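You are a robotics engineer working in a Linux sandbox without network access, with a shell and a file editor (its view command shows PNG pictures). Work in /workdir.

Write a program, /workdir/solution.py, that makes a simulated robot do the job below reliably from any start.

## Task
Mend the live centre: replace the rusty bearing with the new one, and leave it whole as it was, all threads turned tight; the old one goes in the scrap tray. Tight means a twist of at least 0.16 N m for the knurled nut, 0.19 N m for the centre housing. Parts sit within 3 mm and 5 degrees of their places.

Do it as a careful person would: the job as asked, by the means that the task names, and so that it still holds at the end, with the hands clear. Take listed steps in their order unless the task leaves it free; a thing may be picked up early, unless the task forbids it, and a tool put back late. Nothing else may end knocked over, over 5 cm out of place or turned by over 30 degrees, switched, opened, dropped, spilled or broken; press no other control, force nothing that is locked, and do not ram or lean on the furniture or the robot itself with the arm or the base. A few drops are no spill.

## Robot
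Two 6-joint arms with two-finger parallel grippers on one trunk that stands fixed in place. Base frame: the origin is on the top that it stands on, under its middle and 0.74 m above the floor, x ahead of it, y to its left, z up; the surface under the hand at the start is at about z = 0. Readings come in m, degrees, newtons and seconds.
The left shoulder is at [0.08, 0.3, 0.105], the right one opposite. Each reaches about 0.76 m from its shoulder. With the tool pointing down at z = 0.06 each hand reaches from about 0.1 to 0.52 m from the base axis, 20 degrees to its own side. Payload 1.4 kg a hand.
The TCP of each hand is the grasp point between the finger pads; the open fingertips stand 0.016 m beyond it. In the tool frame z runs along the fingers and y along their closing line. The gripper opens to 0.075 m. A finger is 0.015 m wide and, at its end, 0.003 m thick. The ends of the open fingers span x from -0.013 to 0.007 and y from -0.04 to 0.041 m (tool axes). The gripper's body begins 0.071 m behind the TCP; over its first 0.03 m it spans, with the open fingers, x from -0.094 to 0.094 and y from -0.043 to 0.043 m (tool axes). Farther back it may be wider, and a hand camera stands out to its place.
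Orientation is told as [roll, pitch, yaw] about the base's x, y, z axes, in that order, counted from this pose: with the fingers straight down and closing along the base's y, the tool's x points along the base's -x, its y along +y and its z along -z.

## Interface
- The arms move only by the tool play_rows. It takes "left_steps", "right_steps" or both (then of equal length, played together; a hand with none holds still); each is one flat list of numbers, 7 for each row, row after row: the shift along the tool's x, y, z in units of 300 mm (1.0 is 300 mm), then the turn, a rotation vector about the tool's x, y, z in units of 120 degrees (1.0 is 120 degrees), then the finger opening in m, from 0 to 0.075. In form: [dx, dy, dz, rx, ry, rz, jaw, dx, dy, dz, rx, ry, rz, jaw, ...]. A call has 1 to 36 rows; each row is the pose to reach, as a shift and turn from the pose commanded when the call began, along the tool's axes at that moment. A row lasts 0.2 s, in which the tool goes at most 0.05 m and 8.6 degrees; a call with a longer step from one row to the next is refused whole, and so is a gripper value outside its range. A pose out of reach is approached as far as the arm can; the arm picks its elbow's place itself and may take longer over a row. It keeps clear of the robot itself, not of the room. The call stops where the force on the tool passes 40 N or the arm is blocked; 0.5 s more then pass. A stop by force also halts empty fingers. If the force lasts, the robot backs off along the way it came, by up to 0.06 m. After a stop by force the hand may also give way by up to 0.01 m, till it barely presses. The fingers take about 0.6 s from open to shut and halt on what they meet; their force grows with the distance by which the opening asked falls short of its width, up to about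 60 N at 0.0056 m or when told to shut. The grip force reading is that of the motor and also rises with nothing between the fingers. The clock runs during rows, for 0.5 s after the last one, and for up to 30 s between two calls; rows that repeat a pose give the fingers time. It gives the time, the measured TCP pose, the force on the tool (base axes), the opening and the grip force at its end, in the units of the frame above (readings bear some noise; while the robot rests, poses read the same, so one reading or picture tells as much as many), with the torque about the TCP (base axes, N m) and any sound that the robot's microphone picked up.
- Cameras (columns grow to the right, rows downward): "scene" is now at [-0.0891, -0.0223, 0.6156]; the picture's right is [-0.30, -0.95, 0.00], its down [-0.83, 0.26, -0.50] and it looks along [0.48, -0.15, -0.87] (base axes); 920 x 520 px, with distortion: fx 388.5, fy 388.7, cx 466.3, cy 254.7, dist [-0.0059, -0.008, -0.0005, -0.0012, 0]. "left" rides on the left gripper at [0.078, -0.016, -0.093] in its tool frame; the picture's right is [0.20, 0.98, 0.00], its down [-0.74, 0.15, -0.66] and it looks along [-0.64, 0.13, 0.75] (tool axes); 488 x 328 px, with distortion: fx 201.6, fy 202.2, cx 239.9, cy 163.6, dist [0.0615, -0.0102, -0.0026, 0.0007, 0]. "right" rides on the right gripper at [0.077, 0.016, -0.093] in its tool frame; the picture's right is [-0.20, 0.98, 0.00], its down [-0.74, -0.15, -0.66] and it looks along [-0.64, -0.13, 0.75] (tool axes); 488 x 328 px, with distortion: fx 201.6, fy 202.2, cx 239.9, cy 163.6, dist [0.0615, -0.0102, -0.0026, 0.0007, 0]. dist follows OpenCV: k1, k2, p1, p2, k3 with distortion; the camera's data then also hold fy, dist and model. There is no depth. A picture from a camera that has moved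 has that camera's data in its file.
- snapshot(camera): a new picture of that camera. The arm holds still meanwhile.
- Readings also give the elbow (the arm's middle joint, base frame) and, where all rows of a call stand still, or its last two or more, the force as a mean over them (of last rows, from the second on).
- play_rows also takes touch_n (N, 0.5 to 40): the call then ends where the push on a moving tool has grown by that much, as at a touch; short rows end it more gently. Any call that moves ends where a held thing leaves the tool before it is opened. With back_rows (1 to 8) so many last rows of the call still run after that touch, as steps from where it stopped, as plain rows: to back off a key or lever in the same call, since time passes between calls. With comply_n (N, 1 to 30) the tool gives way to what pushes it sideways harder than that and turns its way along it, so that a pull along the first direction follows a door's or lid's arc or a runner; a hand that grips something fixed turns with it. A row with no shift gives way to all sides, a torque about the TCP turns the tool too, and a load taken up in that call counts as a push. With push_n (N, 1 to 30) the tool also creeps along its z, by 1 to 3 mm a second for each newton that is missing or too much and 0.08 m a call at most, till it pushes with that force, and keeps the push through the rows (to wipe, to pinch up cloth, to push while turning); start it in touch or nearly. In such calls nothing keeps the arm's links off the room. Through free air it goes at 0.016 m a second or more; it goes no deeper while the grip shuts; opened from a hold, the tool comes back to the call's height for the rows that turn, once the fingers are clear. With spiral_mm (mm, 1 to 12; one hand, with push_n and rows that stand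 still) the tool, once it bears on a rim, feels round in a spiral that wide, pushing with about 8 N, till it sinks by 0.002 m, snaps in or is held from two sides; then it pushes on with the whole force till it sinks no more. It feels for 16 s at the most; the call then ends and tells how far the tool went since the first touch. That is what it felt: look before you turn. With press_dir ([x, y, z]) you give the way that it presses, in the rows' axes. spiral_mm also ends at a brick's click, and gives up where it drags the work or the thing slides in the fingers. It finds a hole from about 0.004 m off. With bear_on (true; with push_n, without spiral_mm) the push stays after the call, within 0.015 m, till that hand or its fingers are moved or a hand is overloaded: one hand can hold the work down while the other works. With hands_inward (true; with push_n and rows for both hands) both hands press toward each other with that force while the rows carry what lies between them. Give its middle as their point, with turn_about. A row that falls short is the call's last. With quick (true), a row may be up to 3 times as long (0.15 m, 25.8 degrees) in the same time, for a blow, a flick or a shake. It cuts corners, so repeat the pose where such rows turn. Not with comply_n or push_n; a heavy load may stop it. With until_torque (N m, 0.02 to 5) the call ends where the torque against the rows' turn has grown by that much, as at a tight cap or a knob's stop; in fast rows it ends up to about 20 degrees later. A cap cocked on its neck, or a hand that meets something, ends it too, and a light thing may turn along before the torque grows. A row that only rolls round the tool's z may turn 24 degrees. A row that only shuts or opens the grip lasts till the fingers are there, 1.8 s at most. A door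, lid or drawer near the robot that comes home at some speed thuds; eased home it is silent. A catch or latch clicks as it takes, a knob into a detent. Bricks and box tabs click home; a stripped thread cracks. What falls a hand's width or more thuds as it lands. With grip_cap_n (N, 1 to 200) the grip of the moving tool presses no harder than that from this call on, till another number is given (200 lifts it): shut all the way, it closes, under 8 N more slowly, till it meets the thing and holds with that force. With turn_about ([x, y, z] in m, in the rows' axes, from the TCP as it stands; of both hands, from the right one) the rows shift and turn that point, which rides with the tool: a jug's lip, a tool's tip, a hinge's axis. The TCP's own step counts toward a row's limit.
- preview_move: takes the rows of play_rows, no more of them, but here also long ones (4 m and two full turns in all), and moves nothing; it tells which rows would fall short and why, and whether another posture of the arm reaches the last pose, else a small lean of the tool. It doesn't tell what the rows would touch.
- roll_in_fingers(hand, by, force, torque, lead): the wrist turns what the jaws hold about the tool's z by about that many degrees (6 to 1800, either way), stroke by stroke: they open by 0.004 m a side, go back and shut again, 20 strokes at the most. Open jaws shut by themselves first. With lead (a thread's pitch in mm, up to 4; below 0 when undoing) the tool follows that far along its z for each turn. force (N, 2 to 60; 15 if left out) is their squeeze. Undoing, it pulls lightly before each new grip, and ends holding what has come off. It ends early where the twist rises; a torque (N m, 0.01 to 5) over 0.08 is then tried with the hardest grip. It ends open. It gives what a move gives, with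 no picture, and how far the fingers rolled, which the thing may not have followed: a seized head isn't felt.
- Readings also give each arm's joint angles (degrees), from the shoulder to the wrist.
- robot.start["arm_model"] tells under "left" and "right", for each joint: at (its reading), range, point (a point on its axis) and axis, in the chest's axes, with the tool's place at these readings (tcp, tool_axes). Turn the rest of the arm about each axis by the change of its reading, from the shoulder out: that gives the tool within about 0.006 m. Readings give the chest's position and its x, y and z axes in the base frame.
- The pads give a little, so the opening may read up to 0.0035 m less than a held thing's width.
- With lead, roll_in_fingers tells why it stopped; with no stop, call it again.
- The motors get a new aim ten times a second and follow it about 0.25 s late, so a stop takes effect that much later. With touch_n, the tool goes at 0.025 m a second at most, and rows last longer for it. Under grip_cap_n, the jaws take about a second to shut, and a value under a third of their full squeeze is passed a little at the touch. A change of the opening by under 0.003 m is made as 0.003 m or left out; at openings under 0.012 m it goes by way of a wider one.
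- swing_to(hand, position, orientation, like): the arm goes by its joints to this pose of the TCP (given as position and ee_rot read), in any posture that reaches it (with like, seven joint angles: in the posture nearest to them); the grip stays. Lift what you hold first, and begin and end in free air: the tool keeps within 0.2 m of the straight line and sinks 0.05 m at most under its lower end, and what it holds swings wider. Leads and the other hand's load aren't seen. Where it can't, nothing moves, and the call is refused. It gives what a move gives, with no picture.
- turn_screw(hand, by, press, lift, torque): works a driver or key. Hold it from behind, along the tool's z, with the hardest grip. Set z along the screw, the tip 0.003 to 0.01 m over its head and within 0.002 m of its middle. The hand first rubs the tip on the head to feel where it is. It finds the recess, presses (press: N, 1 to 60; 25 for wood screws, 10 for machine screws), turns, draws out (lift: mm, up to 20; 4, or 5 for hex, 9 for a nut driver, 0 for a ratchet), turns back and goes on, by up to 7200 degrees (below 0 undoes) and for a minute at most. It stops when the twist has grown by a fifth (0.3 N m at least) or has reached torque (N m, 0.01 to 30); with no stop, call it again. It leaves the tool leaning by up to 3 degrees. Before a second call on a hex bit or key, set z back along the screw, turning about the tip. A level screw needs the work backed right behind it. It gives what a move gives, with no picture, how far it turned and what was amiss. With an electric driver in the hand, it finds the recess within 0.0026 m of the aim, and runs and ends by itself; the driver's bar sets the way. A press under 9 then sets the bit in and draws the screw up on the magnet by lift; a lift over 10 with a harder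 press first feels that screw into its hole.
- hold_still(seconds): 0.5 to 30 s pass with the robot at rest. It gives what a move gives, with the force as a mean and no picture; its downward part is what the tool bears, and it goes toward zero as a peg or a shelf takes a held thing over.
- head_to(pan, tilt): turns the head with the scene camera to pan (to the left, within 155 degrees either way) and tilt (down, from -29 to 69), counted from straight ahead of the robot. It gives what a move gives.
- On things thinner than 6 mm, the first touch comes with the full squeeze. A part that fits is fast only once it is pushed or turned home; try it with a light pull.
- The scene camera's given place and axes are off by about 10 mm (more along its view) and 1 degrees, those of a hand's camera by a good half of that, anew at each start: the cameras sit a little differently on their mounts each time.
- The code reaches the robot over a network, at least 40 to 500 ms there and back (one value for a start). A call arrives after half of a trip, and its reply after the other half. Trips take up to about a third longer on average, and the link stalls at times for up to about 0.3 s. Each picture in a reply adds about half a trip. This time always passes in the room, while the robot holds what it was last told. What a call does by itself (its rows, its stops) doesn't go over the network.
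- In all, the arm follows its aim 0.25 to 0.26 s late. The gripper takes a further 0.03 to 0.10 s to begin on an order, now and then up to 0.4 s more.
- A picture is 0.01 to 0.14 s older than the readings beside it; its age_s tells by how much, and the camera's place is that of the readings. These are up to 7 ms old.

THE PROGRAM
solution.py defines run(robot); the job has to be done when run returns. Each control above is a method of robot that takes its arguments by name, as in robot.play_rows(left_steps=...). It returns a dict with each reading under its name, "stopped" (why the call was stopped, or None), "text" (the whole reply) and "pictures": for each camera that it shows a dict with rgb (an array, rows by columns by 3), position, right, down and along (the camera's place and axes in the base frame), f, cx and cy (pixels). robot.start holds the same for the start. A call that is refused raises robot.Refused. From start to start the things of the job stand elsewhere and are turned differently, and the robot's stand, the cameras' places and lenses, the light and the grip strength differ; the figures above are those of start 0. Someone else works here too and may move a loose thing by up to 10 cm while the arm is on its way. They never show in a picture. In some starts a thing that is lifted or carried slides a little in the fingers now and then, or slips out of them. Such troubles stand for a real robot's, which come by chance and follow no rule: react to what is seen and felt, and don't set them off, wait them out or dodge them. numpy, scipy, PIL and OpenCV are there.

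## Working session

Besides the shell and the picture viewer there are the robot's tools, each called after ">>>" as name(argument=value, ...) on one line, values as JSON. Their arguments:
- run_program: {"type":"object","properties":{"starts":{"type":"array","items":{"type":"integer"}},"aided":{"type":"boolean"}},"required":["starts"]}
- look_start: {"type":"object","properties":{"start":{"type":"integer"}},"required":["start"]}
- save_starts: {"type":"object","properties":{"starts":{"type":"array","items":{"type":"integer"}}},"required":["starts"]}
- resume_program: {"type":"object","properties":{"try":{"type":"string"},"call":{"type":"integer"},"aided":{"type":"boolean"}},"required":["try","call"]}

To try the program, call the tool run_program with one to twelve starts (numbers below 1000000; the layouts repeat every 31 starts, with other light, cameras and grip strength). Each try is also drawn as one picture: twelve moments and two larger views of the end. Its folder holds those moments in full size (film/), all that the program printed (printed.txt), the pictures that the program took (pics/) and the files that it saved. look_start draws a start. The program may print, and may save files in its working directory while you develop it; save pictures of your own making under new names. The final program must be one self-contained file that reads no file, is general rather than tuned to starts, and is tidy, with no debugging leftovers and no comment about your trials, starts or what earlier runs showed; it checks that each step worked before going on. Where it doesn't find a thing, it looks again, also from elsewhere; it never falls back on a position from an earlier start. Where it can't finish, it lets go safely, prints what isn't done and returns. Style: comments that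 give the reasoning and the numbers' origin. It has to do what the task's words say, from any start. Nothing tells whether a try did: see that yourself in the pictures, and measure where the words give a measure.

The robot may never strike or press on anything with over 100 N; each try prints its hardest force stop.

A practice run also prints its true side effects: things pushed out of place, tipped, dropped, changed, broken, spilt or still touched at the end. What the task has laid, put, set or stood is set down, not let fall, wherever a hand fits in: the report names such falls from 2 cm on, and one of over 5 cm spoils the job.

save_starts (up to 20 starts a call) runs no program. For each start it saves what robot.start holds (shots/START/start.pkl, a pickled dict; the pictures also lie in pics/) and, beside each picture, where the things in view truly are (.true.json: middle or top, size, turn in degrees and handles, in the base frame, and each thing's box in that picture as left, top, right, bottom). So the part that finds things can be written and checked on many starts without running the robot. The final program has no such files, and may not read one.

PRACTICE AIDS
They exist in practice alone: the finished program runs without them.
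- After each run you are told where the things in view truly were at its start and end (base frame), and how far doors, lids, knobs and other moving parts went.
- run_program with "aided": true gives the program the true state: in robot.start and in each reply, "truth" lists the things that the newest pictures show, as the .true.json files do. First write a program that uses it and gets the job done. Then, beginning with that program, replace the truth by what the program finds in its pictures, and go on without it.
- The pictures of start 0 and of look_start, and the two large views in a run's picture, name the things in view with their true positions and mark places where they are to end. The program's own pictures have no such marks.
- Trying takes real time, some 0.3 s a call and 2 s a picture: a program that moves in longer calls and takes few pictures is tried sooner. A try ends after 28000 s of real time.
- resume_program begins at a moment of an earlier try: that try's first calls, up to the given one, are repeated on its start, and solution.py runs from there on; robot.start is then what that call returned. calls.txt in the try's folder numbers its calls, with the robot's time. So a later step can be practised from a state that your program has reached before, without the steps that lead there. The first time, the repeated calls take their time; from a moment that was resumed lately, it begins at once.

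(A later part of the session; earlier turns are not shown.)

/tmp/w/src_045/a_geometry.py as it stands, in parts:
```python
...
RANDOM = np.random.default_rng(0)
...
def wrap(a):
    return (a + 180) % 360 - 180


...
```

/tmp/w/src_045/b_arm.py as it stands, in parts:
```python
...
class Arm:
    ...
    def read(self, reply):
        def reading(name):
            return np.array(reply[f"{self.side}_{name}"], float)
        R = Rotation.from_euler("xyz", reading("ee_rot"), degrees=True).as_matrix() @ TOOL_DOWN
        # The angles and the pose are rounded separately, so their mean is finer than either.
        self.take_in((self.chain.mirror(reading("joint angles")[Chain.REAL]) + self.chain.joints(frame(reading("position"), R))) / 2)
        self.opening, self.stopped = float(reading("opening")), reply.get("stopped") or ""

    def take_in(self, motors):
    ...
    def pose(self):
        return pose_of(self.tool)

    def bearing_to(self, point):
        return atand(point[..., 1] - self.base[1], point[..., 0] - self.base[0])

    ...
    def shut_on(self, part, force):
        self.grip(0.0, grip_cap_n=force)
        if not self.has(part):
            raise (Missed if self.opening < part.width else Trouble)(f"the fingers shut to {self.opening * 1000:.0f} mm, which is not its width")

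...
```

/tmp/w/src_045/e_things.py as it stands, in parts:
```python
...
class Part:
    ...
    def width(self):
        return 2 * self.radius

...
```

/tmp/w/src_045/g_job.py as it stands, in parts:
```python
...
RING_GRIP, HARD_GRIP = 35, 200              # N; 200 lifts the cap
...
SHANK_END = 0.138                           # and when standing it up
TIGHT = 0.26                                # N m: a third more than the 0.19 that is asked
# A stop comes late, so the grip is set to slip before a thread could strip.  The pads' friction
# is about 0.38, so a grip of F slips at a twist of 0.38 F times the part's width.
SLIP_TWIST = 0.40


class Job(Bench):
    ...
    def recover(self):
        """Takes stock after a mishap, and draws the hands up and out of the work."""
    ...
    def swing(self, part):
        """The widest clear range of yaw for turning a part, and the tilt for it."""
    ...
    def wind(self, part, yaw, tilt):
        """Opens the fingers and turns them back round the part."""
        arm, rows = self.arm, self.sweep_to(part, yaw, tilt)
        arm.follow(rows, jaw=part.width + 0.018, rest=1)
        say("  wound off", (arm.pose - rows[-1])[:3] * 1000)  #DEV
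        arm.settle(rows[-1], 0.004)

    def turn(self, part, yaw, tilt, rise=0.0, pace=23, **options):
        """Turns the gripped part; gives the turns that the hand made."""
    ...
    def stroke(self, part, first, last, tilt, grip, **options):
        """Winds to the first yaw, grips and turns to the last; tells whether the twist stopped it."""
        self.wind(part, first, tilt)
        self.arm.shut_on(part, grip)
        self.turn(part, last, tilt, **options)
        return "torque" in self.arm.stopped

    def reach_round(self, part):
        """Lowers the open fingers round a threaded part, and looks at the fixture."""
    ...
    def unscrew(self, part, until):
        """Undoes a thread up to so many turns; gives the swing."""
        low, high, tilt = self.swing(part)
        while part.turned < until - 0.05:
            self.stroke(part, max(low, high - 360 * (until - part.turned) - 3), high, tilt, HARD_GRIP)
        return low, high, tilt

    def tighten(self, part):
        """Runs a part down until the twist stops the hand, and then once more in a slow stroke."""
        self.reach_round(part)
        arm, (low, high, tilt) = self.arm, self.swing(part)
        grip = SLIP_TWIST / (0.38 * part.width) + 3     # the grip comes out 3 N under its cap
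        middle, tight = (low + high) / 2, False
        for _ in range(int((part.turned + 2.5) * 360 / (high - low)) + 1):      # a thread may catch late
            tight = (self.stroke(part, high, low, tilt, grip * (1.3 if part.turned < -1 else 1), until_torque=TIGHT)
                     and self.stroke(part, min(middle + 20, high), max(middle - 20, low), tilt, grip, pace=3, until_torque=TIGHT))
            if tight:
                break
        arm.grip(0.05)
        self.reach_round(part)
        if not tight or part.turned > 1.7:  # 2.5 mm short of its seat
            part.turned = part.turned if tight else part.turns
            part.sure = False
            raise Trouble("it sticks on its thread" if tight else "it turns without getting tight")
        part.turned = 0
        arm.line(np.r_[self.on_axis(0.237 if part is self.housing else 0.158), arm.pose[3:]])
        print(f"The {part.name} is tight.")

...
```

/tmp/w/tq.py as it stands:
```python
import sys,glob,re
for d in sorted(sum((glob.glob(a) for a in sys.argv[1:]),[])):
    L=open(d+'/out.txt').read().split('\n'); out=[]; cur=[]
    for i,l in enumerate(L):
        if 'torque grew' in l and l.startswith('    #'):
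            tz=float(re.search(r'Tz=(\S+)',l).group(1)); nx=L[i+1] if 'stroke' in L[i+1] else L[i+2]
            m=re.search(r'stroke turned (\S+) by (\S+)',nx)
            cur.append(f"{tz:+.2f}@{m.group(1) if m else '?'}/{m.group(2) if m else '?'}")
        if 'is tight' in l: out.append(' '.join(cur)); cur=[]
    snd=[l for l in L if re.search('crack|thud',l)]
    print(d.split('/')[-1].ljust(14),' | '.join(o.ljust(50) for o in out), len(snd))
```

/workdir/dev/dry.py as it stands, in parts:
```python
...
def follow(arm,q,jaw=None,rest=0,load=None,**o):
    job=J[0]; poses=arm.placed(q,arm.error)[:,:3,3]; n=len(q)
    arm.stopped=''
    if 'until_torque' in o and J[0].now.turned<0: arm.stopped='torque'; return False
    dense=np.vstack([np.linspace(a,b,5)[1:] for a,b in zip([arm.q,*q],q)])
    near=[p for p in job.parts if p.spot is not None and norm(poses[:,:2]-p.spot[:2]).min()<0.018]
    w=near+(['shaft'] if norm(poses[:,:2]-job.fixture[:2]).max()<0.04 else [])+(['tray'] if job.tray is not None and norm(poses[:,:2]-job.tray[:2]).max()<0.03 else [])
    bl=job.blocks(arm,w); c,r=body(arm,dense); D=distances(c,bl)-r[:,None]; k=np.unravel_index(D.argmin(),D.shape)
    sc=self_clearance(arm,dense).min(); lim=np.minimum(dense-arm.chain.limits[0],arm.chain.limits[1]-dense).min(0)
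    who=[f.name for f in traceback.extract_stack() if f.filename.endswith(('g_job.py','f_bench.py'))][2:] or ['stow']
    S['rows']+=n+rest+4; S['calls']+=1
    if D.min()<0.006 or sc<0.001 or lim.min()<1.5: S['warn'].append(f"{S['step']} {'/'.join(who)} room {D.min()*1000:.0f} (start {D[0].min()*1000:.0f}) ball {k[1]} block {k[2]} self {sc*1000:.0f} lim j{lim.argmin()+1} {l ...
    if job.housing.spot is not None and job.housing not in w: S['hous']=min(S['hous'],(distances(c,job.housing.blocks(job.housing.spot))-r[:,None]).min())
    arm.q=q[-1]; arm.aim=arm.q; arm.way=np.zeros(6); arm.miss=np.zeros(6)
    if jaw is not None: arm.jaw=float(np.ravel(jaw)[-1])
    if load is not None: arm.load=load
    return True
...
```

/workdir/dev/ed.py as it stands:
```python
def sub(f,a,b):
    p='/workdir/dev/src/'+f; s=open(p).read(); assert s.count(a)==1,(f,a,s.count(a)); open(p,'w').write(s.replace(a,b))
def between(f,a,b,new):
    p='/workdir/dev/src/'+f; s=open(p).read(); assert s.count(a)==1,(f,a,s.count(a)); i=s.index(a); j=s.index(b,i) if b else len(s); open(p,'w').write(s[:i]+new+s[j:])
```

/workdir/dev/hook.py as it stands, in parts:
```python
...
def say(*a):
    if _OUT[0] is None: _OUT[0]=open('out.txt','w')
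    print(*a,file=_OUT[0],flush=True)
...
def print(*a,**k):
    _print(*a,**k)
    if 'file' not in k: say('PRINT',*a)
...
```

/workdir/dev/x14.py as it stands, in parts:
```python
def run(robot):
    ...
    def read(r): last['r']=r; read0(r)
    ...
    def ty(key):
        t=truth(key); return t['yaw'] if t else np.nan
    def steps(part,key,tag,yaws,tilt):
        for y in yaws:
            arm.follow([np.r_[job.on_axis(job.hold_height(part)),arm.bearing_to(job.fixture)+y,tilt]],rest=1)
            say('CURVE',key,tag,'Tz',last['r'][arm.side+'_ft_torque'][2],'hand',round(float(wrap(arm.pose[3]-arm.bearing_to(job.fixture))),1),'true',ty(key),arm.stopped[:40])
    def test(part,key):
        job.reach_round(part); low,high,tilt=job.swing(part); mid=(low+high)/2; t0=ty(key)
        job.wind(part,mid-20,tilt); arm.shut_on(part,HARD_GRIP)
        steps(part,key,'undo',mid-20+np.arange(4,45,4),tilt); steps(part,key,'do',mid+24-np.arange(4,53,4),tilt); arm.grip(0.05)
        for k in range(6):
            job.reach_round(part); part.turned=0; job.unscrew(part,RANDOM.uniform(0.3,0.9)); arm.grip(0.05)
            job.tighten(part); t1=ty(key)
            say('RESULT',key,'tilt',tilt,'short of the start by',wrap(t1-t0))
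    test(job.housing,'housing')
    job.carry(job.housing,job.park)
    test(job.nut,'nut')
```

>>> run_program(starts=[2,72,106,113], aided=true)

```text
start 2: the program ran to its end; ended at 617 s after 385 calls; force stops 0; side effects: none; picture: runs/047_start2/film.png
truly, at the start (base frame, m): new bearing middle [0.187, 0.076, 0.006], turned 82.0 degrees; centre housing middle [0.19, -0.11, 0.124], turned -90.0 degrees; scrap top [0.2, -0.44, 0.004], turned -88.0 degrees; scrap tray middle [0.2, -0.44, 0.013], turned -88.0 degrees; leaflet middle [0.391, -0.203, 0.133], turned -94.0 degrees
truly, at the end (base frame, m): new bearing middle [0.187, 0.076, 0.006], turned 82.0 degrees; brass sleeve middle [0.19, -0.11, 0.07], turned -90.0 degrees; thrust race middle [0.19, -0.11, 0.083], turned -90.0 degrees; red bearing middle [0.19, -0.11, 0.102], turned -89.0 degrees; green seal middle [0.19, -0.11, 0.11], turned -89.0 degrees; knurled nut middle [0.19, -0.11, 0.121], turned -90.0 degrees; centre housing middle [0.135, -0.573, 0.078], turned 19.0 degrees; rusty bearing middle [0.19, -0.11, 0.058], turned -90.0 degrees; leaflet middle [0.391, -0.203, 0.133], turned -94.0 degrees; scrap tray middle [0.2, -0.44, 0.013], turned -88.0 degrees
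The centre housing is tight.
The centre housing is tight.
The centre housing is tight.
The centre housing is tight.
The centre housing is tight.
The centre housing is tight.
The knurled nut is tight.
The knurled nut is tight.
The knurled nut is tight.
The knurled nut is tight.
The knurled nut is tight.
The knurled nut is tight.

start 72: the program crashed; ended at 568 s after 380 calls; force stops 0; side effects: lc nut is still touched; picture: runs/047_start72/film.png
truly, at the start (base frame, m): new bearing middle [0.112, -0.075, 0.006], turned 68.0 degrees; centre housing middle [0.14, -0.16, 0.124], turned -90.0 degrees; scrap tray middle [0.15, -0.49, 0.013], turned -88.0 degrees; leaflet middle [0.355, -0.071, 0.133], turned -87.0 degrees
truly, at the end (base frame, m): new bearing middle [0.112, -0.075, 0.006], turned 68.0 degrees; brass sleeve middle [0.14, -0.16, 0.07], turned -89.0 degrees; thrust race middle [0.14, -0.16, 0.083], turned -89.0 degrees; red bearing middle [0.14, -0.16, 0.102], turned -89.0 degrees; green seal middle [0.14, -0.16, 0.11], turned -88.0 degrees; knurled nut middle [0.14, -0.16, 0.121], turned -90.0 degrees; rusty bearing middle [0.14, -0.16, 0.058], turned -89.0 degrees; leaflet middle [0.355, -0.071, 0.133], turned -87.0 degrees; scrap tray middle [0.15, -0.49, 0.013], turned -88.0 degrees
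The centre housing is tight.
The centre housing is tight.
The centre housing is tight.
The centre housing is tight.
The centre housing is tight.
The centre housing is tight.
Centre housing: the centre housing slipped out; trying again.
The knurled nut is tight.
Traceback (most recent call last):
  File "solution.py", line 2184, in run
    try: _run(Logged(robot))
         ~~~~^^^^^^^^^^^^^^^
  File "solution.py", line 2120, in run
    test(job.nut,'nut')
    ~~~~^^^^^^^^^^^^^^^
  File "solution.py", line 2116, in test
    job.tighten(part); t1=ty(key)
    ~~~~~~~~~~~^^^^^^
  File "solution.py", line 2068, in tighten
    and self.stroke(part, min(middle + 20, high), max(middle - 20, low), tilt, grip, pace=3, until_torque=TIGHT))
        ~~~~~~~~~~~^^^^^^^^^^^^^^^^^^^^^^^^^^^^^^^^^^^^^^^^^^^^^^^^^^^^^^^^^^^^^^^^^^^^^^^^^^^^^^^^^^^^^^^^^^^^^
  File "solution.py", line 2040, in stroke
    self.turn(part, last, tilt, **options)
    ~~~~~~~~~^^^^^^^^^^^^^^^^^^^^^^^^^^^^^
  File "solution.py", line 2033, in turn
    raise Trouble("the fingers lost it in turning")
<run_path>.Trouble: the fingers lost it in turning

start 106: the program ran to its end; ended at 642 s after 395 calls; force stops 0; side effects: none; picture: runs/047_start106/film.png
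truly, at the start (base frame, m): new bearing middle [0.259, -0.177, 0.006], turned 34.0 degrees; centre housing middle [0.19, -0.21, 0.124], turned -90.0 degrees; scrap top [0.2, -0.54, 0.004], turned -88.0 degrees; leaflet middle [0.465, -0.127, 0.133], turned -101.0 degrees; scrap tray middle [0.2, -0.54, 0.013], turned -88.0 degrees
truly, at the end (base frame, m): new bearing middle [0.259, -0.177, 0.006], turned 34.0 degrees; brass sleeve middle [0.19, -0.21, 0.07], turned -90.0 degrees; thrust race middle [0.19, -0.21, 0.083], turned -85.0 degrees; red bearing middle [0.19, -0.21, 0.102], turned -85.0 degrees; green seal middle [0.19, -0.21, 0.11], turned -84.0 degrees; knurled nut middle [0.19, -0.21, 0.121], turned -83.0 degrees; centre housing middle [0.386, -0.508, 0.078], turned 82.0 degrees; rusty bearing middle [0.19, -0.21, 0.058], turned -90.0 degrees; scrap top [0.2, -0.54, 0.004], turned -88.0 degrees; leaflet middle [0.465, -0.127, 0.133], turned -101.0 degrees; scrap tray middle [0.2, -0.54, 0.013], turned -88.0 degrees
The centre housing is tight.
The centre housing is tight.
The centre housing is tight.
The centre housing is tight.
The centre housing is tight.
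The centre housing is tight.
The knurled nut is tight.
The knurled nut is tight.
The knurled nut is tight.
The knurled nut is tight.
The knurled nut is tight.
The knurled nut is tight.

start 113: the program ran to its end; ended at 604 s after 386 calls; force stops 0; side effects: none; picture: runs/047_start113/film.png
truly, at the start (base frame, m): new bearing middle [0.302, 0.153, 0.006], turned 115.0 degrees; centre housing middle [0.19, 0.19, 0.124], turned -90.0 degrees; scrap top [0.2, -0.14, 0.004], turned -88.0 degrees; leaflet middle [0.475, 0.208, 0.133], turned -79.0 degrees; scrap tray middle [0.2, -0.14, 0.013], turned -88.0 degrees
truly, at the end (base frame, m): new bearing middle [0.302, 0.153, 0.006], turned 115.0 degrees; brass sleeve middle [0.19, 0.19, 0.07], turned -90.0 degrees; thrust race middle [0.19, 0.19, 0.083], turned -90.0 degrees; red bearing middle [0.19, 0.19, 0.102], turned -88.0 degrees; green seal middle [0.19, 0.19, 0.11], turned -88.0 degrees; knurled nut middle [0.19, 0.19, 0.121], turned -90.0 degrees; centre housing middle [0.196, 0.462, 0.078], turned -117.0 degrees; rusty bearing middle [0.19, 0.19, 0.058], turned -90.0 degrees; scrap top [0.2, -0.14, 0.004], turned -88.0 degrees; leaflet middle [0.475, 0.208, 0.133], turned -79.0 degrees; scrap tray middle [0.2, -0.14, 0.013], turned -88.0 degrees
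The centre housing is tight.
The centre housing is tight.
The centre housing is tight.
The centre housing is tight.
The centre housing is tight.
The centre housing is tight.
The knurled nut is tight.
The knurled nut is tight.
The knurled nut is tight.
The knurled nut is tight.
The knurled nut is tight.
The knurled nut is tight.
```

```bash
cd /workdir; for s in 2 72 106 113; do echo == $s; grep RESULT runs/047_start$s/out.txt | awk '{printf "%s(t%s):%s  ", $2,$4,$NF} END{print ""}'; done; for s in 2 113; do grep CURVE runs/047_start$s/out.txt | awk '{printf "%s %s T=%s h=%s y=%s | ", substr($2,1,1),$3,$5,$7,$9; if (NR%4==0) print ""}'; echo; done; python3 /tmp/w/tq.py 'runs/047_start*' | tr '|' '\n' | cut -c1-70
```

```text
== 2
housing(t0.0):2.0  housing(t0.0):4.0  housing(t0.0):11.0  housing(t0.0):2.0  housing(t0.0):9.0  housing(t0.0):11.0  nut(t0.0):10.0  nut(t0.0):0.0  nut(t0.0):9.0  nut(t0.0):0.0  nut(t0.0):0.0  nut(t0.0):0.0  
== 72
housing(t16.0):6.0  housing(t16.0):9.0  housing(t16.0):8.0  housing(t16.0):5.0  housing(t16.0):5.0  housing(t16.0):0.0  nut(t5.0):0.0  
== 106
housing(t0.0):0.0  housing(t0.0):3.0  housing(t0.0):5.0  housing(t0.0):7.0  housing(t0.0):8.0  housing(t0.0):2.0  nut(t0.0):0.0  nut(t0.0):0.0  nut(t0.0):0.0  nut(t0.0):0.0  nut(t0.0):0.0  nut(t0.0):7.0  
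== 113
housing(t0.0):1.0  housing(t0.0):4.0  housing(t0.0):3.0  housing(t0.0):9.0  housing(t0.0):7.0  housing(t0.0):6.0  nut(t0.0):3.0  nut(t0.0):0.0  nut(t0.0):6.0  nut(t0.0):0.0  nut(t0.0):0.0  nut(t0.0):0.0  
h undo T=-0.42 h=-18.6 y=-89.0 | h undo T=-0.4 h=-14.8 y=-85.0 | h undo T=-0.35 h=-10.2 y=-80.0 | h undo T=-0.27 h=-5.9 y=-76.0 | 
h undo T=-0.22 h=-1.5 y=-71.0 | h undo T=-0.17 h=3.1 y=-67.0 | h undo T=-0.09 h=7.4 y=-63.0 | h undo T=-0.11 h=11.2 y=-59.0 | 
h undo T=-0.07 h=15.4 y=-54.0 | h undo T=-0.09 h=19.4 y=-50.0 | h undo T=-0.07 h=23.2 y=-47.0 | h do T=0.09 h=20.7 y=-49.0 | 
h do T=0.11 h=16.5 y=-54.0 | h do T=0.08 h=12.5 y=-57.0 | h do T=0.11 h=8.6 y=-61.0 | h do T=0.09 h=4.9 y=-65.0 | 
h do T=0.14 h=1.4 y=-69.0 | h do T=0.22 h=-2.7 y=-73.0 | h do T=0.23 h=-6.0 y=-76.0 | h do T=0.32 h=-9.6 y=-79.0 | 
h do T=0.39 h=-13.3 y=-83.0 | h do T=0.39 h=-17.2 y=-87.0 | h do T=0.44 h=-21.0 y=-90.0 | h do T=0.61 h=-23.7 y=-90.0 | 
n undo T=-0.37 h=-18.4 y=-88.0 | n undo T=-0.33 h=-14.5 y=-85.0 | n undo T=-0.29 h=-10.1 y=-80.0 | n undo T=-0.26 h=-5.5 y=-76.0 | 
n undo T=-0.19 h=-1.2 y=-71.0 | n undo T=-0.13 h=3.3 y=-67.0 | n undo T=-0.05 h=7.2 y=-63.0 | n undo T=-0.02 h=11.4 y=-59.0 | 
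n undo T=-0.04 h=15.1 y=-55.0 | n undo T=-0.09 h=19.3 y=-51.0 | n undo T=-0.08 h=22.9 y=-47.0 | n do T=0.08 h=20.5 y=-50.0 | 
n do T=0.1 h=16.2 y=-54.0 | n do T=0.03 h=12.4 y=-58.0 | n do T=0.11 h=8.3 y=-62.0 | n do T=0.13 h=4.7 y=-66.0 | 
n do T=0.16 h=1.1 y=-69.0 | n do T=0.21 h=-2.5 y=-73.0 | n do T=0.26 h=-6.1 y=-77.0 | n do T=0.32 h=-9.9 y=-80.0 | 
n do T=0.35 h=-13.4 y=-84.0 | n do T=0.39 h=-17.5 y=-88.0 | n do T=0.71 h=-19.9 y=-90.0 | n do T=0.95 h=-21.9 y=-90.0 | 

h undo T=-0.25 h=-20.3 y=-90.0 | h undo T=-0.39 h=-17.2 y=-89.0 | h undo T=-0.4 h=-13.2 y=-85.0 | h undo T=-0.37 h=-9.3 y=-81.0 | 
h undo T=-0.32 h=-4.8 y=-77.0 | h undo T=-0.22 h=-0.4 y=-72.0 | h undo T=-0.15 h=4.2 y=-68.0 | h undo T=-0.11 h=8.4 y=-63.0 | 
h undo T=-0.09 h=12.7 y=-59.0 | h undo T=-0.09 h=16.7 y=-55.0 | h undo T=-0.08 h=21.0 y=-51.0 | h do T=0.09 h=18.2 y=-54.0 | 
h do T=0.12 h=14.6 y=-58.0 | h do T=0.1 h=10.6 y=-62.0 | h do T=0.15 h=6.5 y=-66.0 | h do T=0.19 h=2.9 y=-69.0 | 
h do T=0.23 h=-1.0 y=-73.0 | h do T=0.35 h=-4.5 y=-76.0 | h do T=0.38 h=-8.4 y=-80.0 | h do T=0.38 h=-12.0 y=-84.0 | 
h do T=0.41 h=-15.4 y=-87.0 | h do T=0.59 h=-18.6 y=-90.0 | h do T=0.64 h=-22.2 y=-90.0 | h do T=0.47 h=-27.2 y=-90.0 | 
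n undo T=-0.35 h=-18.4 y=-89.0 | n undo T=-0.33 h=-14.3 y=-85.0 | n undo T=-0.29 h=-10.3 y=-81.0 | n undo T=-0.29 h=-5.9 y=-76.0 | 
n undo T=-0.2 h=-1.4 y=-72.0 | n undo T=-0.16 h=3.0 y=-68.0 | n undo T=-0.12 h=6.9 y=-64.0 | n undo T=-0.09 h=11.3 y=-59.0 | 
n undo T=-0.12 h=15.3 y=-55.0 | n undo T=-0.08 h=19.2 y=-51.0 | n undo T=-0.05 h=23.3 y=-47.0 | n do T=0.08 h=20.5 y=-50.0 | 
n do T=0.06 h=16.8 y=-54.0 | n do T=0.07 h=12.5 y=-58.0 | n do T=0.08 h=8.8 y=-62.0 | n do T=0.12 h=5.0 y=-66.0 | 
n do T=0.18 h=1.2 y=-69.0 | n do T=0.23 h=-2.5 y=-73.0 | n do T=0.28 h=-6.1 y=-77.0 | n do T=0.29 h=-9.6 y=-80.0 | 
n do T=0.36 h=-13.1 y=-84.0 | n do T=0.39 h=-17.4 y=-88.0 | n do T=0.56 h=-19.9 y=-90.0 | n do T=0.7 h=-23.0 y=-90.0 | 

047_start106   -0.41@-0.01/-84 -0.07@-0.04/-13                    
 -0.42@0.02/-170 -0.19@0.01/-5                      
 -0.35@-0.03/-74 -0.11@-0.03/-5                     
 -0.36@-0.02/-143 -0.29@-0.02/-3                    
 -0.35@-0.04/-50 -0.13@-0.04/-3                     
 -0.27@-0.04/-81 -0.18@-0.05/-7                     
 -0.21@-0.08/-160 -0.06@-0.13/-19                   
 -0.25@-0.03/-179 +0.05@-0.05/-10                   
 -0.23@-0.06/-156 +0.02@-0.11/-20                   
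 -0.34@-0.01/-245 -0.18@-0.04/-12                   
 -0.27@-0.04/-183 -0.18@-0.07/-17                   
 -0.24@-0.03/-67 -0.26@-0.16/-13 +0.03@-0.17/-7     0
047_start113   -0.29@-0.02/-147 -0.22@-0.02/-3                    
 -0.43@-0.00/-158 -0.11@-0.01/-6                    
 -0.38@0.01/-150 -0.17@0.00/-5                      
 -0.33@-0.01/-152 -0.09@-0.01/-3                    
 -0.39@-0.02/-146 -0.20@-0.03/-3                    
 -0.35@-0.04/-110 -0.19@-0.04/-4                    
 -0.33@-0.03/-122 +0.01@-0.05/-7                    
 -0.28@-0.08/-140 -0.01@-0.15/-28                   
 -0.27@-0.03/-176 +0.04@-0.07/-18                   
 -0.19@-0.04/-80 -0.04@-0.12/-29                    
 -0.29@-0.02/-78 +0.09@-0.09/-29                    
 -0.31@-0.03/-90 +0.06@-0.11/-31                    0
047_start2     -0.29@-0.03/-150 +0.01@-0.06/-16                   
 -0.39@-0.01/-127 -0.24@-0.01/-3                    
 -0.33@-0.02/-128 -0.11@-0.02/-4                    
 -0.34@-0.06/-170 +0.02@-0.10/-16                   
 -0.32@-0.02/-143 -0.26@-0.02/-4                    
 -0.30@-0.06/-86 -0.09@-0.07/-7                     
 -0.25@-0.04/-123 -0.09@-0.05/-6                    
 -0.31@-0.05/-129 +0.13@-0.07/-9                    
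 -0.26@-0.03/-176 +0.00@-0.04/-7                    
 -0.24@-0.07/-89 +0.05@-0.15/-33                    
 -0.23@-0.05/-87 +0.06@-0.13/-35                    
 -0.22@-0.04/-90 +0.06@-0.12/-32                    0
047_start72    -0.36@-0.01/-30 -0.04@-0.04/-12                    
 -0.33@-0.05/-53 +0.03@-0.06/-9                     
 -0.42@-0.05/-41 -0.06@-0.06/-9                     
 -0.37@-0.07/-79 -0.11@-0.07/-2                     
 -0.33@-0.03/-12 -0.02@-0.06/-13                    
 -0.26@-0.05/-50 -0.14@-0.05/-2                     
 -0.10@-0.00/-131 -0.14@-0.00/-3                    0
```

```bash
cd /workdir; tail -42 runs/047_start72/out.txt | grep -v "^  File\|^    [a-z~]" | cut -c1-210; grep -h "g=" runs/045_start*/out.txt | grep -o "o=0.02[23][0-9]* g=[0-9.]*" | awk -F'g=' '{print int($2/2)*2}' | sort -n | uniq -c | tr '\n' ';'; for d in runs/04[45]_start*; do grep -o "o=0.02[23][0-9]* g=[0-9.]*" $d/out.txt | head -8 | awk -F'g=' '{s+=$2} END{printf "%.0f ", s/NR}'; done
```

```text
  swing [130. -75.  65.   5.]
    #369 t=547.5 play_ r n=8 p=[153.5, -176.4, 132.1] e=[-1.0, 0.5, 57.5] F=[-1.5, -1.8, -1.1] Tz=0.03 o=0.0501 g=0.1 
    #370 snapshot right
  fixture [0.98: o0.98 c0.97 t0.77]  [  0.05   0.08   0.31  -5.7   -1.63  -2.66 -20.09  -3.3    3.6    0.15  -0.63] shift [ 0.85 -0.24 -0.38  0.02  0.03]
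  swing [125. -75.  60.   5.]
    #371 t=549.5 play_ r n=6 p=[153.7, -180.7, 134.0] e=[4.0, -1.0, 116.8] F=[0.7, 1.6, 0.5] Tz=0.01 o=0.0471 g=0.0 
  wound off [ 1.32 -0.66  1.66]
    #372 t=551.5 play_ r n=3 p=[153.1, -181.4, 134.1] e=[5.1, -1.0, 116.8] F=[-2.5, -0.9, -0.2] Tz=0.01 o=0.0282 g=36.0 
    #373 t=553.8 play_ r n=7 p=[152.8, -178.9, 131.1] e=[-5.9, -4.9, -15.8] F=[1.4, -0.1, 1.0] Tz=0.04 o=0.0281 g=35.9 
  stroke turned 0.08 by -133 
    #374 t=556.6 play_ r n=10 p=[153.9, -181.0, 132.3] e=[4.0, -0.9, 116.8] F=[3.3, 1.4, 1.1] Tz=-0.04 o=0.0471 g=0.1 
  wound off [ 1.37 -0.93  0.49]
    #375 t=558.3 play_ r n=3 p=[153.3, -182.0, 132.6] e=[4.8, -0.8, 116.6] F=[-3.2, -1.6, 0.3] Tz=-0.03 o=0.029 g=37.2 
    #376 t=559.7 play_ r n=7 p=[151.2, -180.1, 132.3] e=[1.5, 1.1, 74.8] F=[-1.2, -1.3, 0.4] Tz=-0.35 o=0.0283 g=34.2 ['stopped in row 4 (right hand): the torque grew by the amount asked; the commanded pose is 
  stroke turned -0.03 by -42 stopped in row 4 (right hand): the torque grew by the amount asked; the commanded pose is now the measured one
    #377 t=561.0 swing r n=0 p=[151.6, -179.8, 132.2] e=[1.8, 1.0, 76.2] F=[0.8, 0.1, 1.0] Tz=0.16 o=0.0282 g=33.1 
    #378 t=562.5 play_ r n=4 p=[152.8, -176.4, 131.7] e=[0.2, 1.0, 69.5] F=[-1.2, -0.7, -1.4] Tz=0.01 o=0.0473 g=0.1 
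  wound off [ 0.29  1.27 -0.45]
    #379 t=564.3 play_ r n=3 p=[152.8, -176.4, 131.7] e=[0.2, 0.9, 69.4] F=[-2.1, -2.7, 0.2] Tz=0.26 o=0.0285 g=33.8 
    #380 t=568.4 play_ r n=15 p=[161.0, -174.2, 130.8] e=[-4.2, -2.6, 30.6] F=[4.0, 1.0, 2.3] Tz=0.16 o=0.0252 g=33.3 
  stroke turned -0.13 by -39 
Traceback (most recent call last):
<run_path>.Trouble: the fingers lost it in turning

END sim 568.4 calls 380 real 453 cpu 13
      9 28;    111 30;     55 32;     36 34;     20 42;     55 44;     82 46;      1 48;    118 50;    174 52;     33 54;     75 56;     95 58;     42 60;60 52 53 60 58 52 56 53 53 58 60 52 52 53 52 60 60 51 56 53 59 53 58 56 
```

```bash
cd /workdir; cat > /tmp/w/e48.py <<'EOF'
import sys; sys.path.insert(0,'/workdir/dev')
from ed import *
sub('b_arm.py','''        self.opening, self.stopped = float(reading("opening")), reply.get("stopped") or ""
''','''        self.opening, self.twist, self.stopped = float(reading("opening")), reading("ft_torque")[2], reply.get("stopped") or ""
''')
sub('g_job.py','''TIGHT = 0.26                                # N m: a third more than the 0.19 that is asked
# A stop comes late, so the grip is set to slip before a thread could strip.  The pads' friction
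# is about 0.38, so a grip of F slips at a twist of 0.38 F times the part's width.
SLIP_TWIST = 0.40
''','''TIGHT = 0.26                                # N m: a third more than the 0.19 that is asked
# Over a thread's last 25 degrees the twist climbs to about 0.38 N m, and there the part seats.  The grip
# is set to slip a little above that, so that no thread can strip.  The pads' friction is about 0.38,
# so a grip of F slips at a twist of 0.38 F times the part's width.
SLIP_TWIST = 0.48
''')
between('g_job.py','    def tighten(self, part):','        arm.grip(0.05)\n        self.reach_round(part)\n        if not tight','''    def drive_home(self, part, first, tilt, grip):
        """A slow stroke finds where the twist rises; 14 degrees more then seat the part.  Tells whether it is tight."""
        arm = self.arm
        if not self.stroke(part, first, first - 40, tilt, grip, pace=3, until_torque=TIGHT):
            return False
        self.turn(part, wrap(arm.pose[3] - arm.bearing_to(self.fixture)) - 14, tilt, pace=3, rest=1)
        return arm.twist > TIGHT

    def tighten(self, part):
        """Runs a part down until the twist stops the hand.  A fast stroke overshoots and springs back, so it is not the last."""
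        self.reach_round(part)
        arm, (low, high, tilt) = self.arm, self.swing(part)
        grip, tight = SLIP_TWIST / (0.38 * part.width) + 3, False       # the grip comes out 3 N under its cap
        for _ in range(int((part.turned + 2.5) * 360 / (high - low)) + 1):      # a thread may catch late
            tight = (self.stroke(part, high, low, tilt, grip * (1.3 if part.turned < -1 else 1), until_torque=TIGHT)
                     and self.drive_home(part, min((low + high) / 2 + 27, high), tilt, grip))
            if tight:
                break
        twist = arm.twist
''')
sub('g_job.py','''print(f"The {part.name} is tight.")''','''print(f"The {part.name} is tight: it stood a twist of {twist:.2f} N m.")''')
s=open('/workdir/dev/x14.py').read()
s=s.replace("""        job.wind(part,mid-20,tilt); arm.shut_on(part,HARD_GRIP)
        steps(part,key,'undo',mid-20+np.arange(4,45,4),tilt); steps(part,key,'do',mid+24-np.arange(4,53,4),tilt); arm.grip(0.05)
""","")
s=s.replace("""            job.reach_round(part); part.turned=0; job.unscrew(part,RANDOM.uniform(0.3,0.9)); arm.grip(0.05)
            job.tighten(part); t1=ty(key)
            say('RESULT',key,'tilt',tilt,'short of the start by',wrap(t1-t0))
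""","""            try:
                job.reach_round(part); part.turned=0; job.unscrew(part,RANDOM.uniform(0.3,0.9)); arm.grip(0.05)
                job.tighten(part)
            except Trouble as e: print('TROUBLE',e); job.recover()
            say('RESULT',key,'tilt',tilt,'short of the start by',wrap(ty(key)-t0))
        try:
            job.reach_round(part); job.stroke(part,mid+15,mid-15,tilt,HARD_GRIP,rest=1); say('HARD',key,arm.twist,wrap(ty(key)-t0))
        except Trouble as e: print('TROUBLE',e)
        job.recover(); part.turned=0; part.sure=True
""")
open('/workdir/dev/x14.py','w').write(s)
EOF
python3 /tmp/w/e48.py; python3 dev/build.py dev dev/x14.py
```

```text
2199 lines
```

>>> run_program(starts=[2,72,106,113,35,61,111,114], aided=true)

```text
start 2: the program ran to its end; ended at 557 s after 346 calls; force stops 0; side effects: none; picture: runs/048_start2/film.png
truly, at the start (base frame, m): new bearing middle [0.187, 0.076, 0.006], turned 82.0 degrees; centre housing middle [0.19, -0.11, 0.124], turned -90.0 degrees; scrap top [0.2, -0.44, 0.004], turned -88.0 degrees; scrap tray middle [0.2, -0.44, 0.013], turned -88.0 degrees; leaflet middle [0.391, -0.203, 0.133], turned -94.0 degrees
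truly, at the end (base frame, m): new bearing middle [0.187, 0.076, 0.006], turned 82.0 degrees; brass sleeve middle [0.19, -0.11, 0.07], turned -89.0 degrees; thrust race middle [0.19, -0.11, 0.083], turned -89.0 degrees; red bearing middle [0.19, -0.11, 0.102], turned -86.0 degrees; green seal middle [0.19, -0.11, 0.11], turned -92.0 degrees; knurled nut middle [0.19, -0.11, 0.121], turned -90.0 degrees; centre housing middle [0.133, -0.574, 0.078], turned 4.0 degrees; rusty bearing middle [0.19, -0.11, 0.058], turned -90.0 degrees; leaflet middle [0.391, -0.203, 0.133], turned -94.0 degrees; scrap tray middle [0.2, -0.44, 0.013], turned -88.0 degrees
The centre housing is tight: it stood a twist of 0.49 N m.
The centre housing is tight: it stood a twist of 0.48 N m.
The centre housing is tight: it stood a twist of 0.58 N m.
The centre housing is tight: it stood a twist of 0.47 N m.
The centre housing is tight: it stood a twist of 0.47 N m.
The centre housing is tight: it stood a twist of 0.51 N m.
The knurled nut is tight: it stood a twist of 0.74 N m.
The knurled nut is tight: it stood a twist of 0.65 N m.
The knurled nut is tight: it stood a twist of 0.67 N m.
The knurled nut is tight: it stood a twist of 0.73 N m.
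The knurled nut is tight: it stood a twist of 0.82 N m.
The knurled nut is tight: it stood a twist of 0.43 N m.

start 72: the program ran to its end; ended at 705 s after 451 calls; force stops 0; side effects: none; picture: runs/048_start72/film.png
truly, at the start (base frame, m): new bearing middle [0.112, -0.075, 0.006], turned 68.0 degrees; centre housing middle [0.14, -0.16, 0.124], turned -90.0 degrees; scrap tray middle [0.15, -0.49, 0.013], turned -88.0 degrees; leaflet middle [0.355, -0.071, 0.133], turned -87.0 degrees
truly, at the end (base frame, m): new bearing middle [0.112, -0.075, 0.006], turned 68.0 degrees; brass sleeve middle [0.14, -0.16, 0.07], turned -90.0 degrees; thrust race middle [0.14, -0.16, 0.083], turned -90.0 degrees; red bearing middle [0.14, -0.16, 0.102], turned -88.0 degrees; green seal middle [0.14, -0.16, 0.11], turned -88.0 degrees; knurled nut middle [0.14, -0.16, 0.121], turned -90.0 degrees; rusty bearing middle [0.14, -0.16, 0.058], turned -90.0 degrees; leaflet middle [0.355, -0.071, 0.133], turned -87.0 degrees; scrap tray middle [0.15, -0.49, 0.013], turned -88.0 degrees
The centre housing is tight: it stood a twist of 0.46 N m.
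The centre housing is tight: it stood a twist of 0.30 N m.
The centre housing is tight: it stood a twist of 0.33 N m.
The centre housing is tight: it stood a twist of 0.46 N m.
The centre housing is tight: it stood a twist of 0.52 N m.
The centre housing is tight: it stood a twist of 0.36 N m.
The knurled nut is tight: it stood a twist of 0.76 N m.
TROUBLE the fingers lost it in turning
The knurled nut is tight: it stood a twist of 0.74 N m.
The knurled nut is tight: it stood a twist of 0.65 N m.
The knurled nut is tight: it stood a twist of 0.72 N m.
The knurled nut is tight: it stood a twist of 0.78 N m.

start 106: the program ran to its end; ended at 650 s after 384 calls; force stops 0; side effects: none; picture: runs/048_start106/film.png
truly, at the start (base frame, m): new bearing middle [0.259, -0.177, 0.006], turned 34.0 degrees; centre housing middle [0.19, -0.21, 0.124], turned -90.0 degrees; scrap top [0.2, -0.54, 0.004], turned -88.0 degrees; leaflet middle [0.465, -0.127, 0.133], turned -101.0 degrees; scrap tray middle [0.2, -0.54, 0.013], turned -88.0 degrees
truly, at the end (base frame, m): new bearing middle [0.259, -0.177, 0.006], turned 34.0 degrees; brass sleeve middle [0.19, -0.21, 0.07], turned -90.0 degrees; thrust race middle [0.19, -0.21, 0.083], turned -89.0 degrees; red bearing middle [0.19, -0.21, 0.102], turned -88.0 degrees; green seal middle [0.19, -0.21, 0.11], turned -88.0 degrees; knurled nut middle [0.19, -0.21, 0.121], turned -90.0 degrees; centre housing middle [0.387, -0.509, 0.078], turned 77.0 degrees; rusty bearing middle [0.19, -0.21, 0.058], turned -90.0 degrees; scrap top [0.2, -0.54, 0.004], turned -88.0 degrees; leaflet middle [0.465, -0.127, 0.133], turned -101.0 degrees; scrap tray middle [0.2, -0.54, 0.013], turned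 -88.0 degrees
The centre housing is tight: it stood a twist of 0.58 N m.
The centre housing is tight: it stood a twist of 0.39 N m.
The centre housing is tight: it stood a twist of 0.61 N m.
The centre housing is tight: it stood a twist of 0.52 N m.
The centre housing is tight: it stood a twist of 0.40 N m.
The centre housing is tight: it stood a twist of 0.44 N m.
The knurled nut is tight: it stood a twist of 0.57 N m.
TROUBLE the fingers lost it in turning
The knurled nut is tight: it stood a twist of 0.66 N m.
The knurled nut is tight: it stood a twist of 0.45 N m.
The knurled nut is tight: it stood a twist of 0.66 N m.
The knurled nut is tight: it stood a twist of 0.55 N m.

start 113: the program ran to its end; ended at 570 s after 361 calls; force stops 0; side effects: none; picture: runs/048_start113/film.png
truly, at the start (base frame, m): new bearing middle [0.302, 0.153, 0.006], turned 115.0 degrees; centre housing middle [0.19, 0.19, 0.124], turned -90.0 degrees; scrap top [0.2, -0.14, 0.004], turned -88.0 degrees; leaflet middle [0.475, 0.208, 0.133], turned -79.0 degrees; scrap tray middle [0.2, -0.14, 0.013], turned -88.0 degrees
truly, at the end (base frame, m): new bearing middle [0.302, 0.153, 0.006], turned 115.0 degrees; brass sleeve middle [0.19, 0.19, 0.07], turned -90.0 degrees; thrust race middle [0.19, 0.19, 0.083], turned -90.0 degrees; red bearing middle [0.19, 0.19, 0.102], turned -90.0 degrees; green seal middle [0.19, 0.19, 0.11], turned -92.0 degrees; knurled nut middle [0.19, 0.19, 0.121], turned -90.0 degrees; centre housing middle [0.196, 0.462, 0.078], turned -126.0 degrees; rusty bearing middle [0.19, 0.19, 0.058], turned -90.0 degrees; scrap top [0.2, -0.14, 0.004], turned -88.0 degrees; leaflet middle [0.475, 0.208, 0.133], turned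 -79.0 degrees; scrap tray middle [0.2, -0.14, 0.013], turned -88.0 degrees
The centre housing is tight: it stood a twist of 0.28 N m.
The centre housing is tight: it stood a twist of 0.48 N m.
The centre housing is tight: it stood a twist of 0.33 N m.
The centre housing is tight: it stood a twist of 0.41 N m.
The centre housing is tight: it stood a twist of 0.42 N m.
The centre housing is tight: it stood a twist of 0.48 N m.
The knurled nut is tight: it stood a twist of 0.36 N m.
The knurled nut is tight: it stood a twist of 0.66 N m.
The knurled nut is tight: it stood a twist of 0.29 N m.
The knurled nut is tight: it stood a twist of 0.37 N m.
The knurled nut is tight: it stood a twist of 0.55 N m.
The knurled nut is tight: it stood a twist of 0.70 N m.

start 35: the program ran to its end; ended at 545 s after 338 calls; force stops 0; side effects: none; picture: runs/048_start35/film.png
truly, at the start (base frame, m): new bearing middle [0.029, -0.181, 0.006], turned 107.0 degrees; centre housing middle [0.212, -0.156, 0.124], turned -45.0 degrees; scrap top [0.453, -0.382, 0.004], turned -43.0 degrees; scrap tray middle [0.453, -0.382, 0.013], turned -43.0 degrees; leaflet middle [0.449, -0.003, 0.133], turned -39.0 degrees
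truly, at the end (base frame, m): new bearing middle [0.029, -0.181, 0.006], turned 107.0 degrees; brass sleeve middle [0.213, -0.156, 0.07], turned -45.0 degrees; thrust race middle [0.213, -0.156, 0.083], turned -45.0 degrees; red bearing middle [0.212, -0.155, 0.102], turned -45.0 degrees; green seal middle [0.212, -0.156, 0.11], turned -45.0 degrees; knurled nut middle [0.212, -0.156, 0.121], turned -45.0 degrees; centre housing middle [0.233, -0.476, 0.078], turned 95.0 degrees; rusty bearing middle [0.213, -0.156, 0.058], turned -45.0 degrees; scrap top [0.453, -0.382, 0.004], turned -43.0 degrees; leaflet middle [0.449, -0.003, 0.133], turned -39.0 degrees; scrap tray middle [0.453, -0.382, 0.013], turned -43.0 degrees
The centre housing is tight: it stood a twist of 0.43 N m.
The centre housing is tight: it stood a twist of 0.44 N m.
The centre housing is tight: it stood a twist of 0.44 N m.
The centre housing is tight: it stood a twist of 0.51 N m.
The centre housing is tight: it stood a twist of 0.34 N m.
The centre housing is tight: it stood a twist of 0.48 N m.
The knurled nut is tight: it stood a twist of 0.77 N m.
The knurled nut is tight: it stood a twist of 0.33 N m.
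The knurled nut is tight: it stood a twist of 0.59 N m.
The knurled nut is tight: it stood a twist of 0.70 N m.
The knurled nut is tight: it stood a twist of 0.73 N m.
TROUBLE the fingers lost it in turning

start 61: the program ran to its end; ended at 601 s after 374 calls; force stops 0; side effects: none; picture: runs/048_start61/film.png
truly, at the start (base frame, m): new bearing middle [0.066, -0.137, 0.006], turned 152.0 degrees; centre housing middle [0.141, -0.085, 0.124], turned -45.0 degrees; scrap top [0.382, -0.311, 0.004], turned -43.0 degrees; scrap tray middle [0.382, -0.311, 0.013], turned -43.0 degrees; leaflet middle [0.254, 0.074, 0.133], turned -31.0 degrees
truly, at the end (base frame, m): new bearing middle [0.066, -0.137, 0.006], turned 152.0 degrees; brass sleeve middle [0.142, -0.085, 0.07], turned -45.0 degrees; thrust race middle [0.142, -0.085, 0.083], turned -44.0 degrees; red bearing middle [0.142, -0.085, 0.102], turned -44.0 degrees; green seal middle [0.141, -0.085, 0.11], turned -47.0 degrees; knurled nut middle [0.141, -0.085, 0.121], turned -45.0 degrees; centre housing middle [-0.086, -0.106, 0.078], turned -143.0 degrees; rusty bearing middle [0.142, -0.085, 0.058], turned -45.0 degrees; scrap top [0.382, -0.311, 0.004], turned -43.0 degrees; leaflet middle [0.254, 0.074, 0.133], turned -31.0 degrees; scrap tray middle [0.382, -0.311, 0.013], turned -43.0 degrees
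The centre housing is tight: it stood a twist of 0.46 N m.
The centre housing is tight: it stood a twist of 0.38 N m.
The centre housing is tight: it stood a twist of 0.50 N m.
The centre housing is tight: it stood a twist of 0.42 N m.
The centre housing is tight: it stood a twist of 0.57 N m.
The centre housing is tight: it stood a twist of 0.65 N m.
The knurled nut is tight: it stood a twist of 0.74 N m.
The knurled nut is tight: it stood a twist of 0.75 N m.
The knurled nut is tight: it stood a twist of 0.60 N m.
The knurled nut is tight: it stood a twist of 0.75 N m.
The knurled nut is tight: it stood a twist of 0.82 N m.
The knurled nut is tight: it stood a twist of 0.82 N m.

start 111: the program ran to its end; ended at 724 s after 365 calls; force stops 0; side effects: none; picture: runs/048_start111/film.png
truly, at the start (base frame, m): new bearing middle [0.125, 0.155, 0.006], turned 41.0 degrees; centre housing middle [0.19, -0.06, 0.124], turned -90.0 degrees; scrap tray middle [0.2, -0.39, 0.013], turned -88.0 degrees; leaflet middle [0.363, 0.042, 0.133], turned -92.0 degrees
truly, at the end (base frame, m): new bearing middle [0.125, 0.155, 0.006], turned 41.0 degrees; brass sleeve middle [0.19, -0.06, 0.07], turned -90.0 degrees; thrust race middle [0.19, -0.06, 0.083], turned -90.0 degrees; red bearing middle [0.19, -0.06, 0.102], turned -90.0 degrees; green seal middle [0.19, -0.06, 0.11], turned -90.0 degrees; knurled nut middle [0.19, -0.06, 0.121], turned -90.0 degrees; centre housing middle [0.173, -0.544, 0.078], turned 10.0 degrees; rusty bearing middle [0.19, -0.06, 0.058], turned -90.0 degrees; leaflet middle [0.363, 0.042, 0.133], turned -92.0 degrees; scrap tray middle [0.2, -0.39, 0.013], turned -88.0 degrees
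The centre housing is tight: it stood a twist of 0.40 N m.
The centre housing is tight: it stood a twist of 0.44 N m.
The centre housing is tight: it stood a twist of 0.39 N m.
The centre housing is tight: it stood a twist of 0.53 N m.
The centre housing is tight: it stood a twist of 0.42 N m.
The centre housing is tight: it stood a twist of 0.36 N m.
TROUBLE it turns without getting tight
The knurled nut is tight: it stood a twist of 0.71 N m.
The knurled nut is tight: it stood a twist of 0.34 N m.
The knurled nut is tight: it stood a twist of 0.79 N m.
The knurled nut is tight: it stood a twist of 0.32 N m.
The knurled nut is tight: it stood a twist of 0.81 N m.

start 114: the program ran to its end; ended at 650 s after 329 calls; force stops 0; side effects: none; picture: runs/048_start114/film.png
truly, at the start (base frame, m): new bearing middle [0.19, 0.204, 0.006], turned 97.0 degrees; centre housing middle [0.19, 0.09, 0.124], turned -90.0 degrees; scrap top [0.2, -0.24, 0.004], turned -88.0 degrees; leaflet middle [0.418, 0.112, 0.133], turned -91.0 degrees; scrap tray middle [0.2, -0.24, 0.013], turned -88.0 degrees
truly, at the end (base frame, m): new bearing middle [0.19, 0.204, 0.006], turned 97.0 degrees; brass sleeve middle [0.19, 0.09, 0.07], turned -89.0 degrees; thrust race middle [0.19, 0.09, 0.083], turned -89.0 degrees; red bearing middle [0.19, 0.09, 0.102], turned -86.0 degrees; green seal middle [0.19, 0.09, 0.11], turned -86.0 degrees; knurled nut middle [0.19, 0.09, 0.121], turned -90.0 degrees; centre housing middle [0.178, 0.501, 0.078], turned -112.0 degrees; rusty bearing middle [0.19, 0.09, 0.058], turned -90.0 degrees; scrap top [0.2, -0.24, 0.004], turned -88.0 degrees; leaflet middle [0.418, 0.112, 0.133], turned -91.0 degrees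; scrap tray middle [0.2, -0.24, 0.013], turned -88.0 degrees
The centre housing is tight: it stood a twist of 0.55 N m.
The centre housing is tight: it stood a twist of 0.40 N m.
The centre housing is tight: it stood a twist of 0.36 N m.
The centre housing is tight: it stood a twist of 0.41 N m.
The centre housing is tight: it stood a twist of 0.47 N m.
The centre housing is tight: it stood a twist of 0.39 N m.
The knurled nut is tight: it stood a twist of 0.79 N m.
The knurled nut is tight: it stood a twist of 0.69 N m.
The knurled nut is tight: it stood a twist of 0.76 N m.
The knurled nut is tight: it stood a twist of 0.60 N m.
The knurled nut is tight: it stood a twist of 0.60 N m.
The knurled nut is tight: it stood a twist of 0.51 N m.
```

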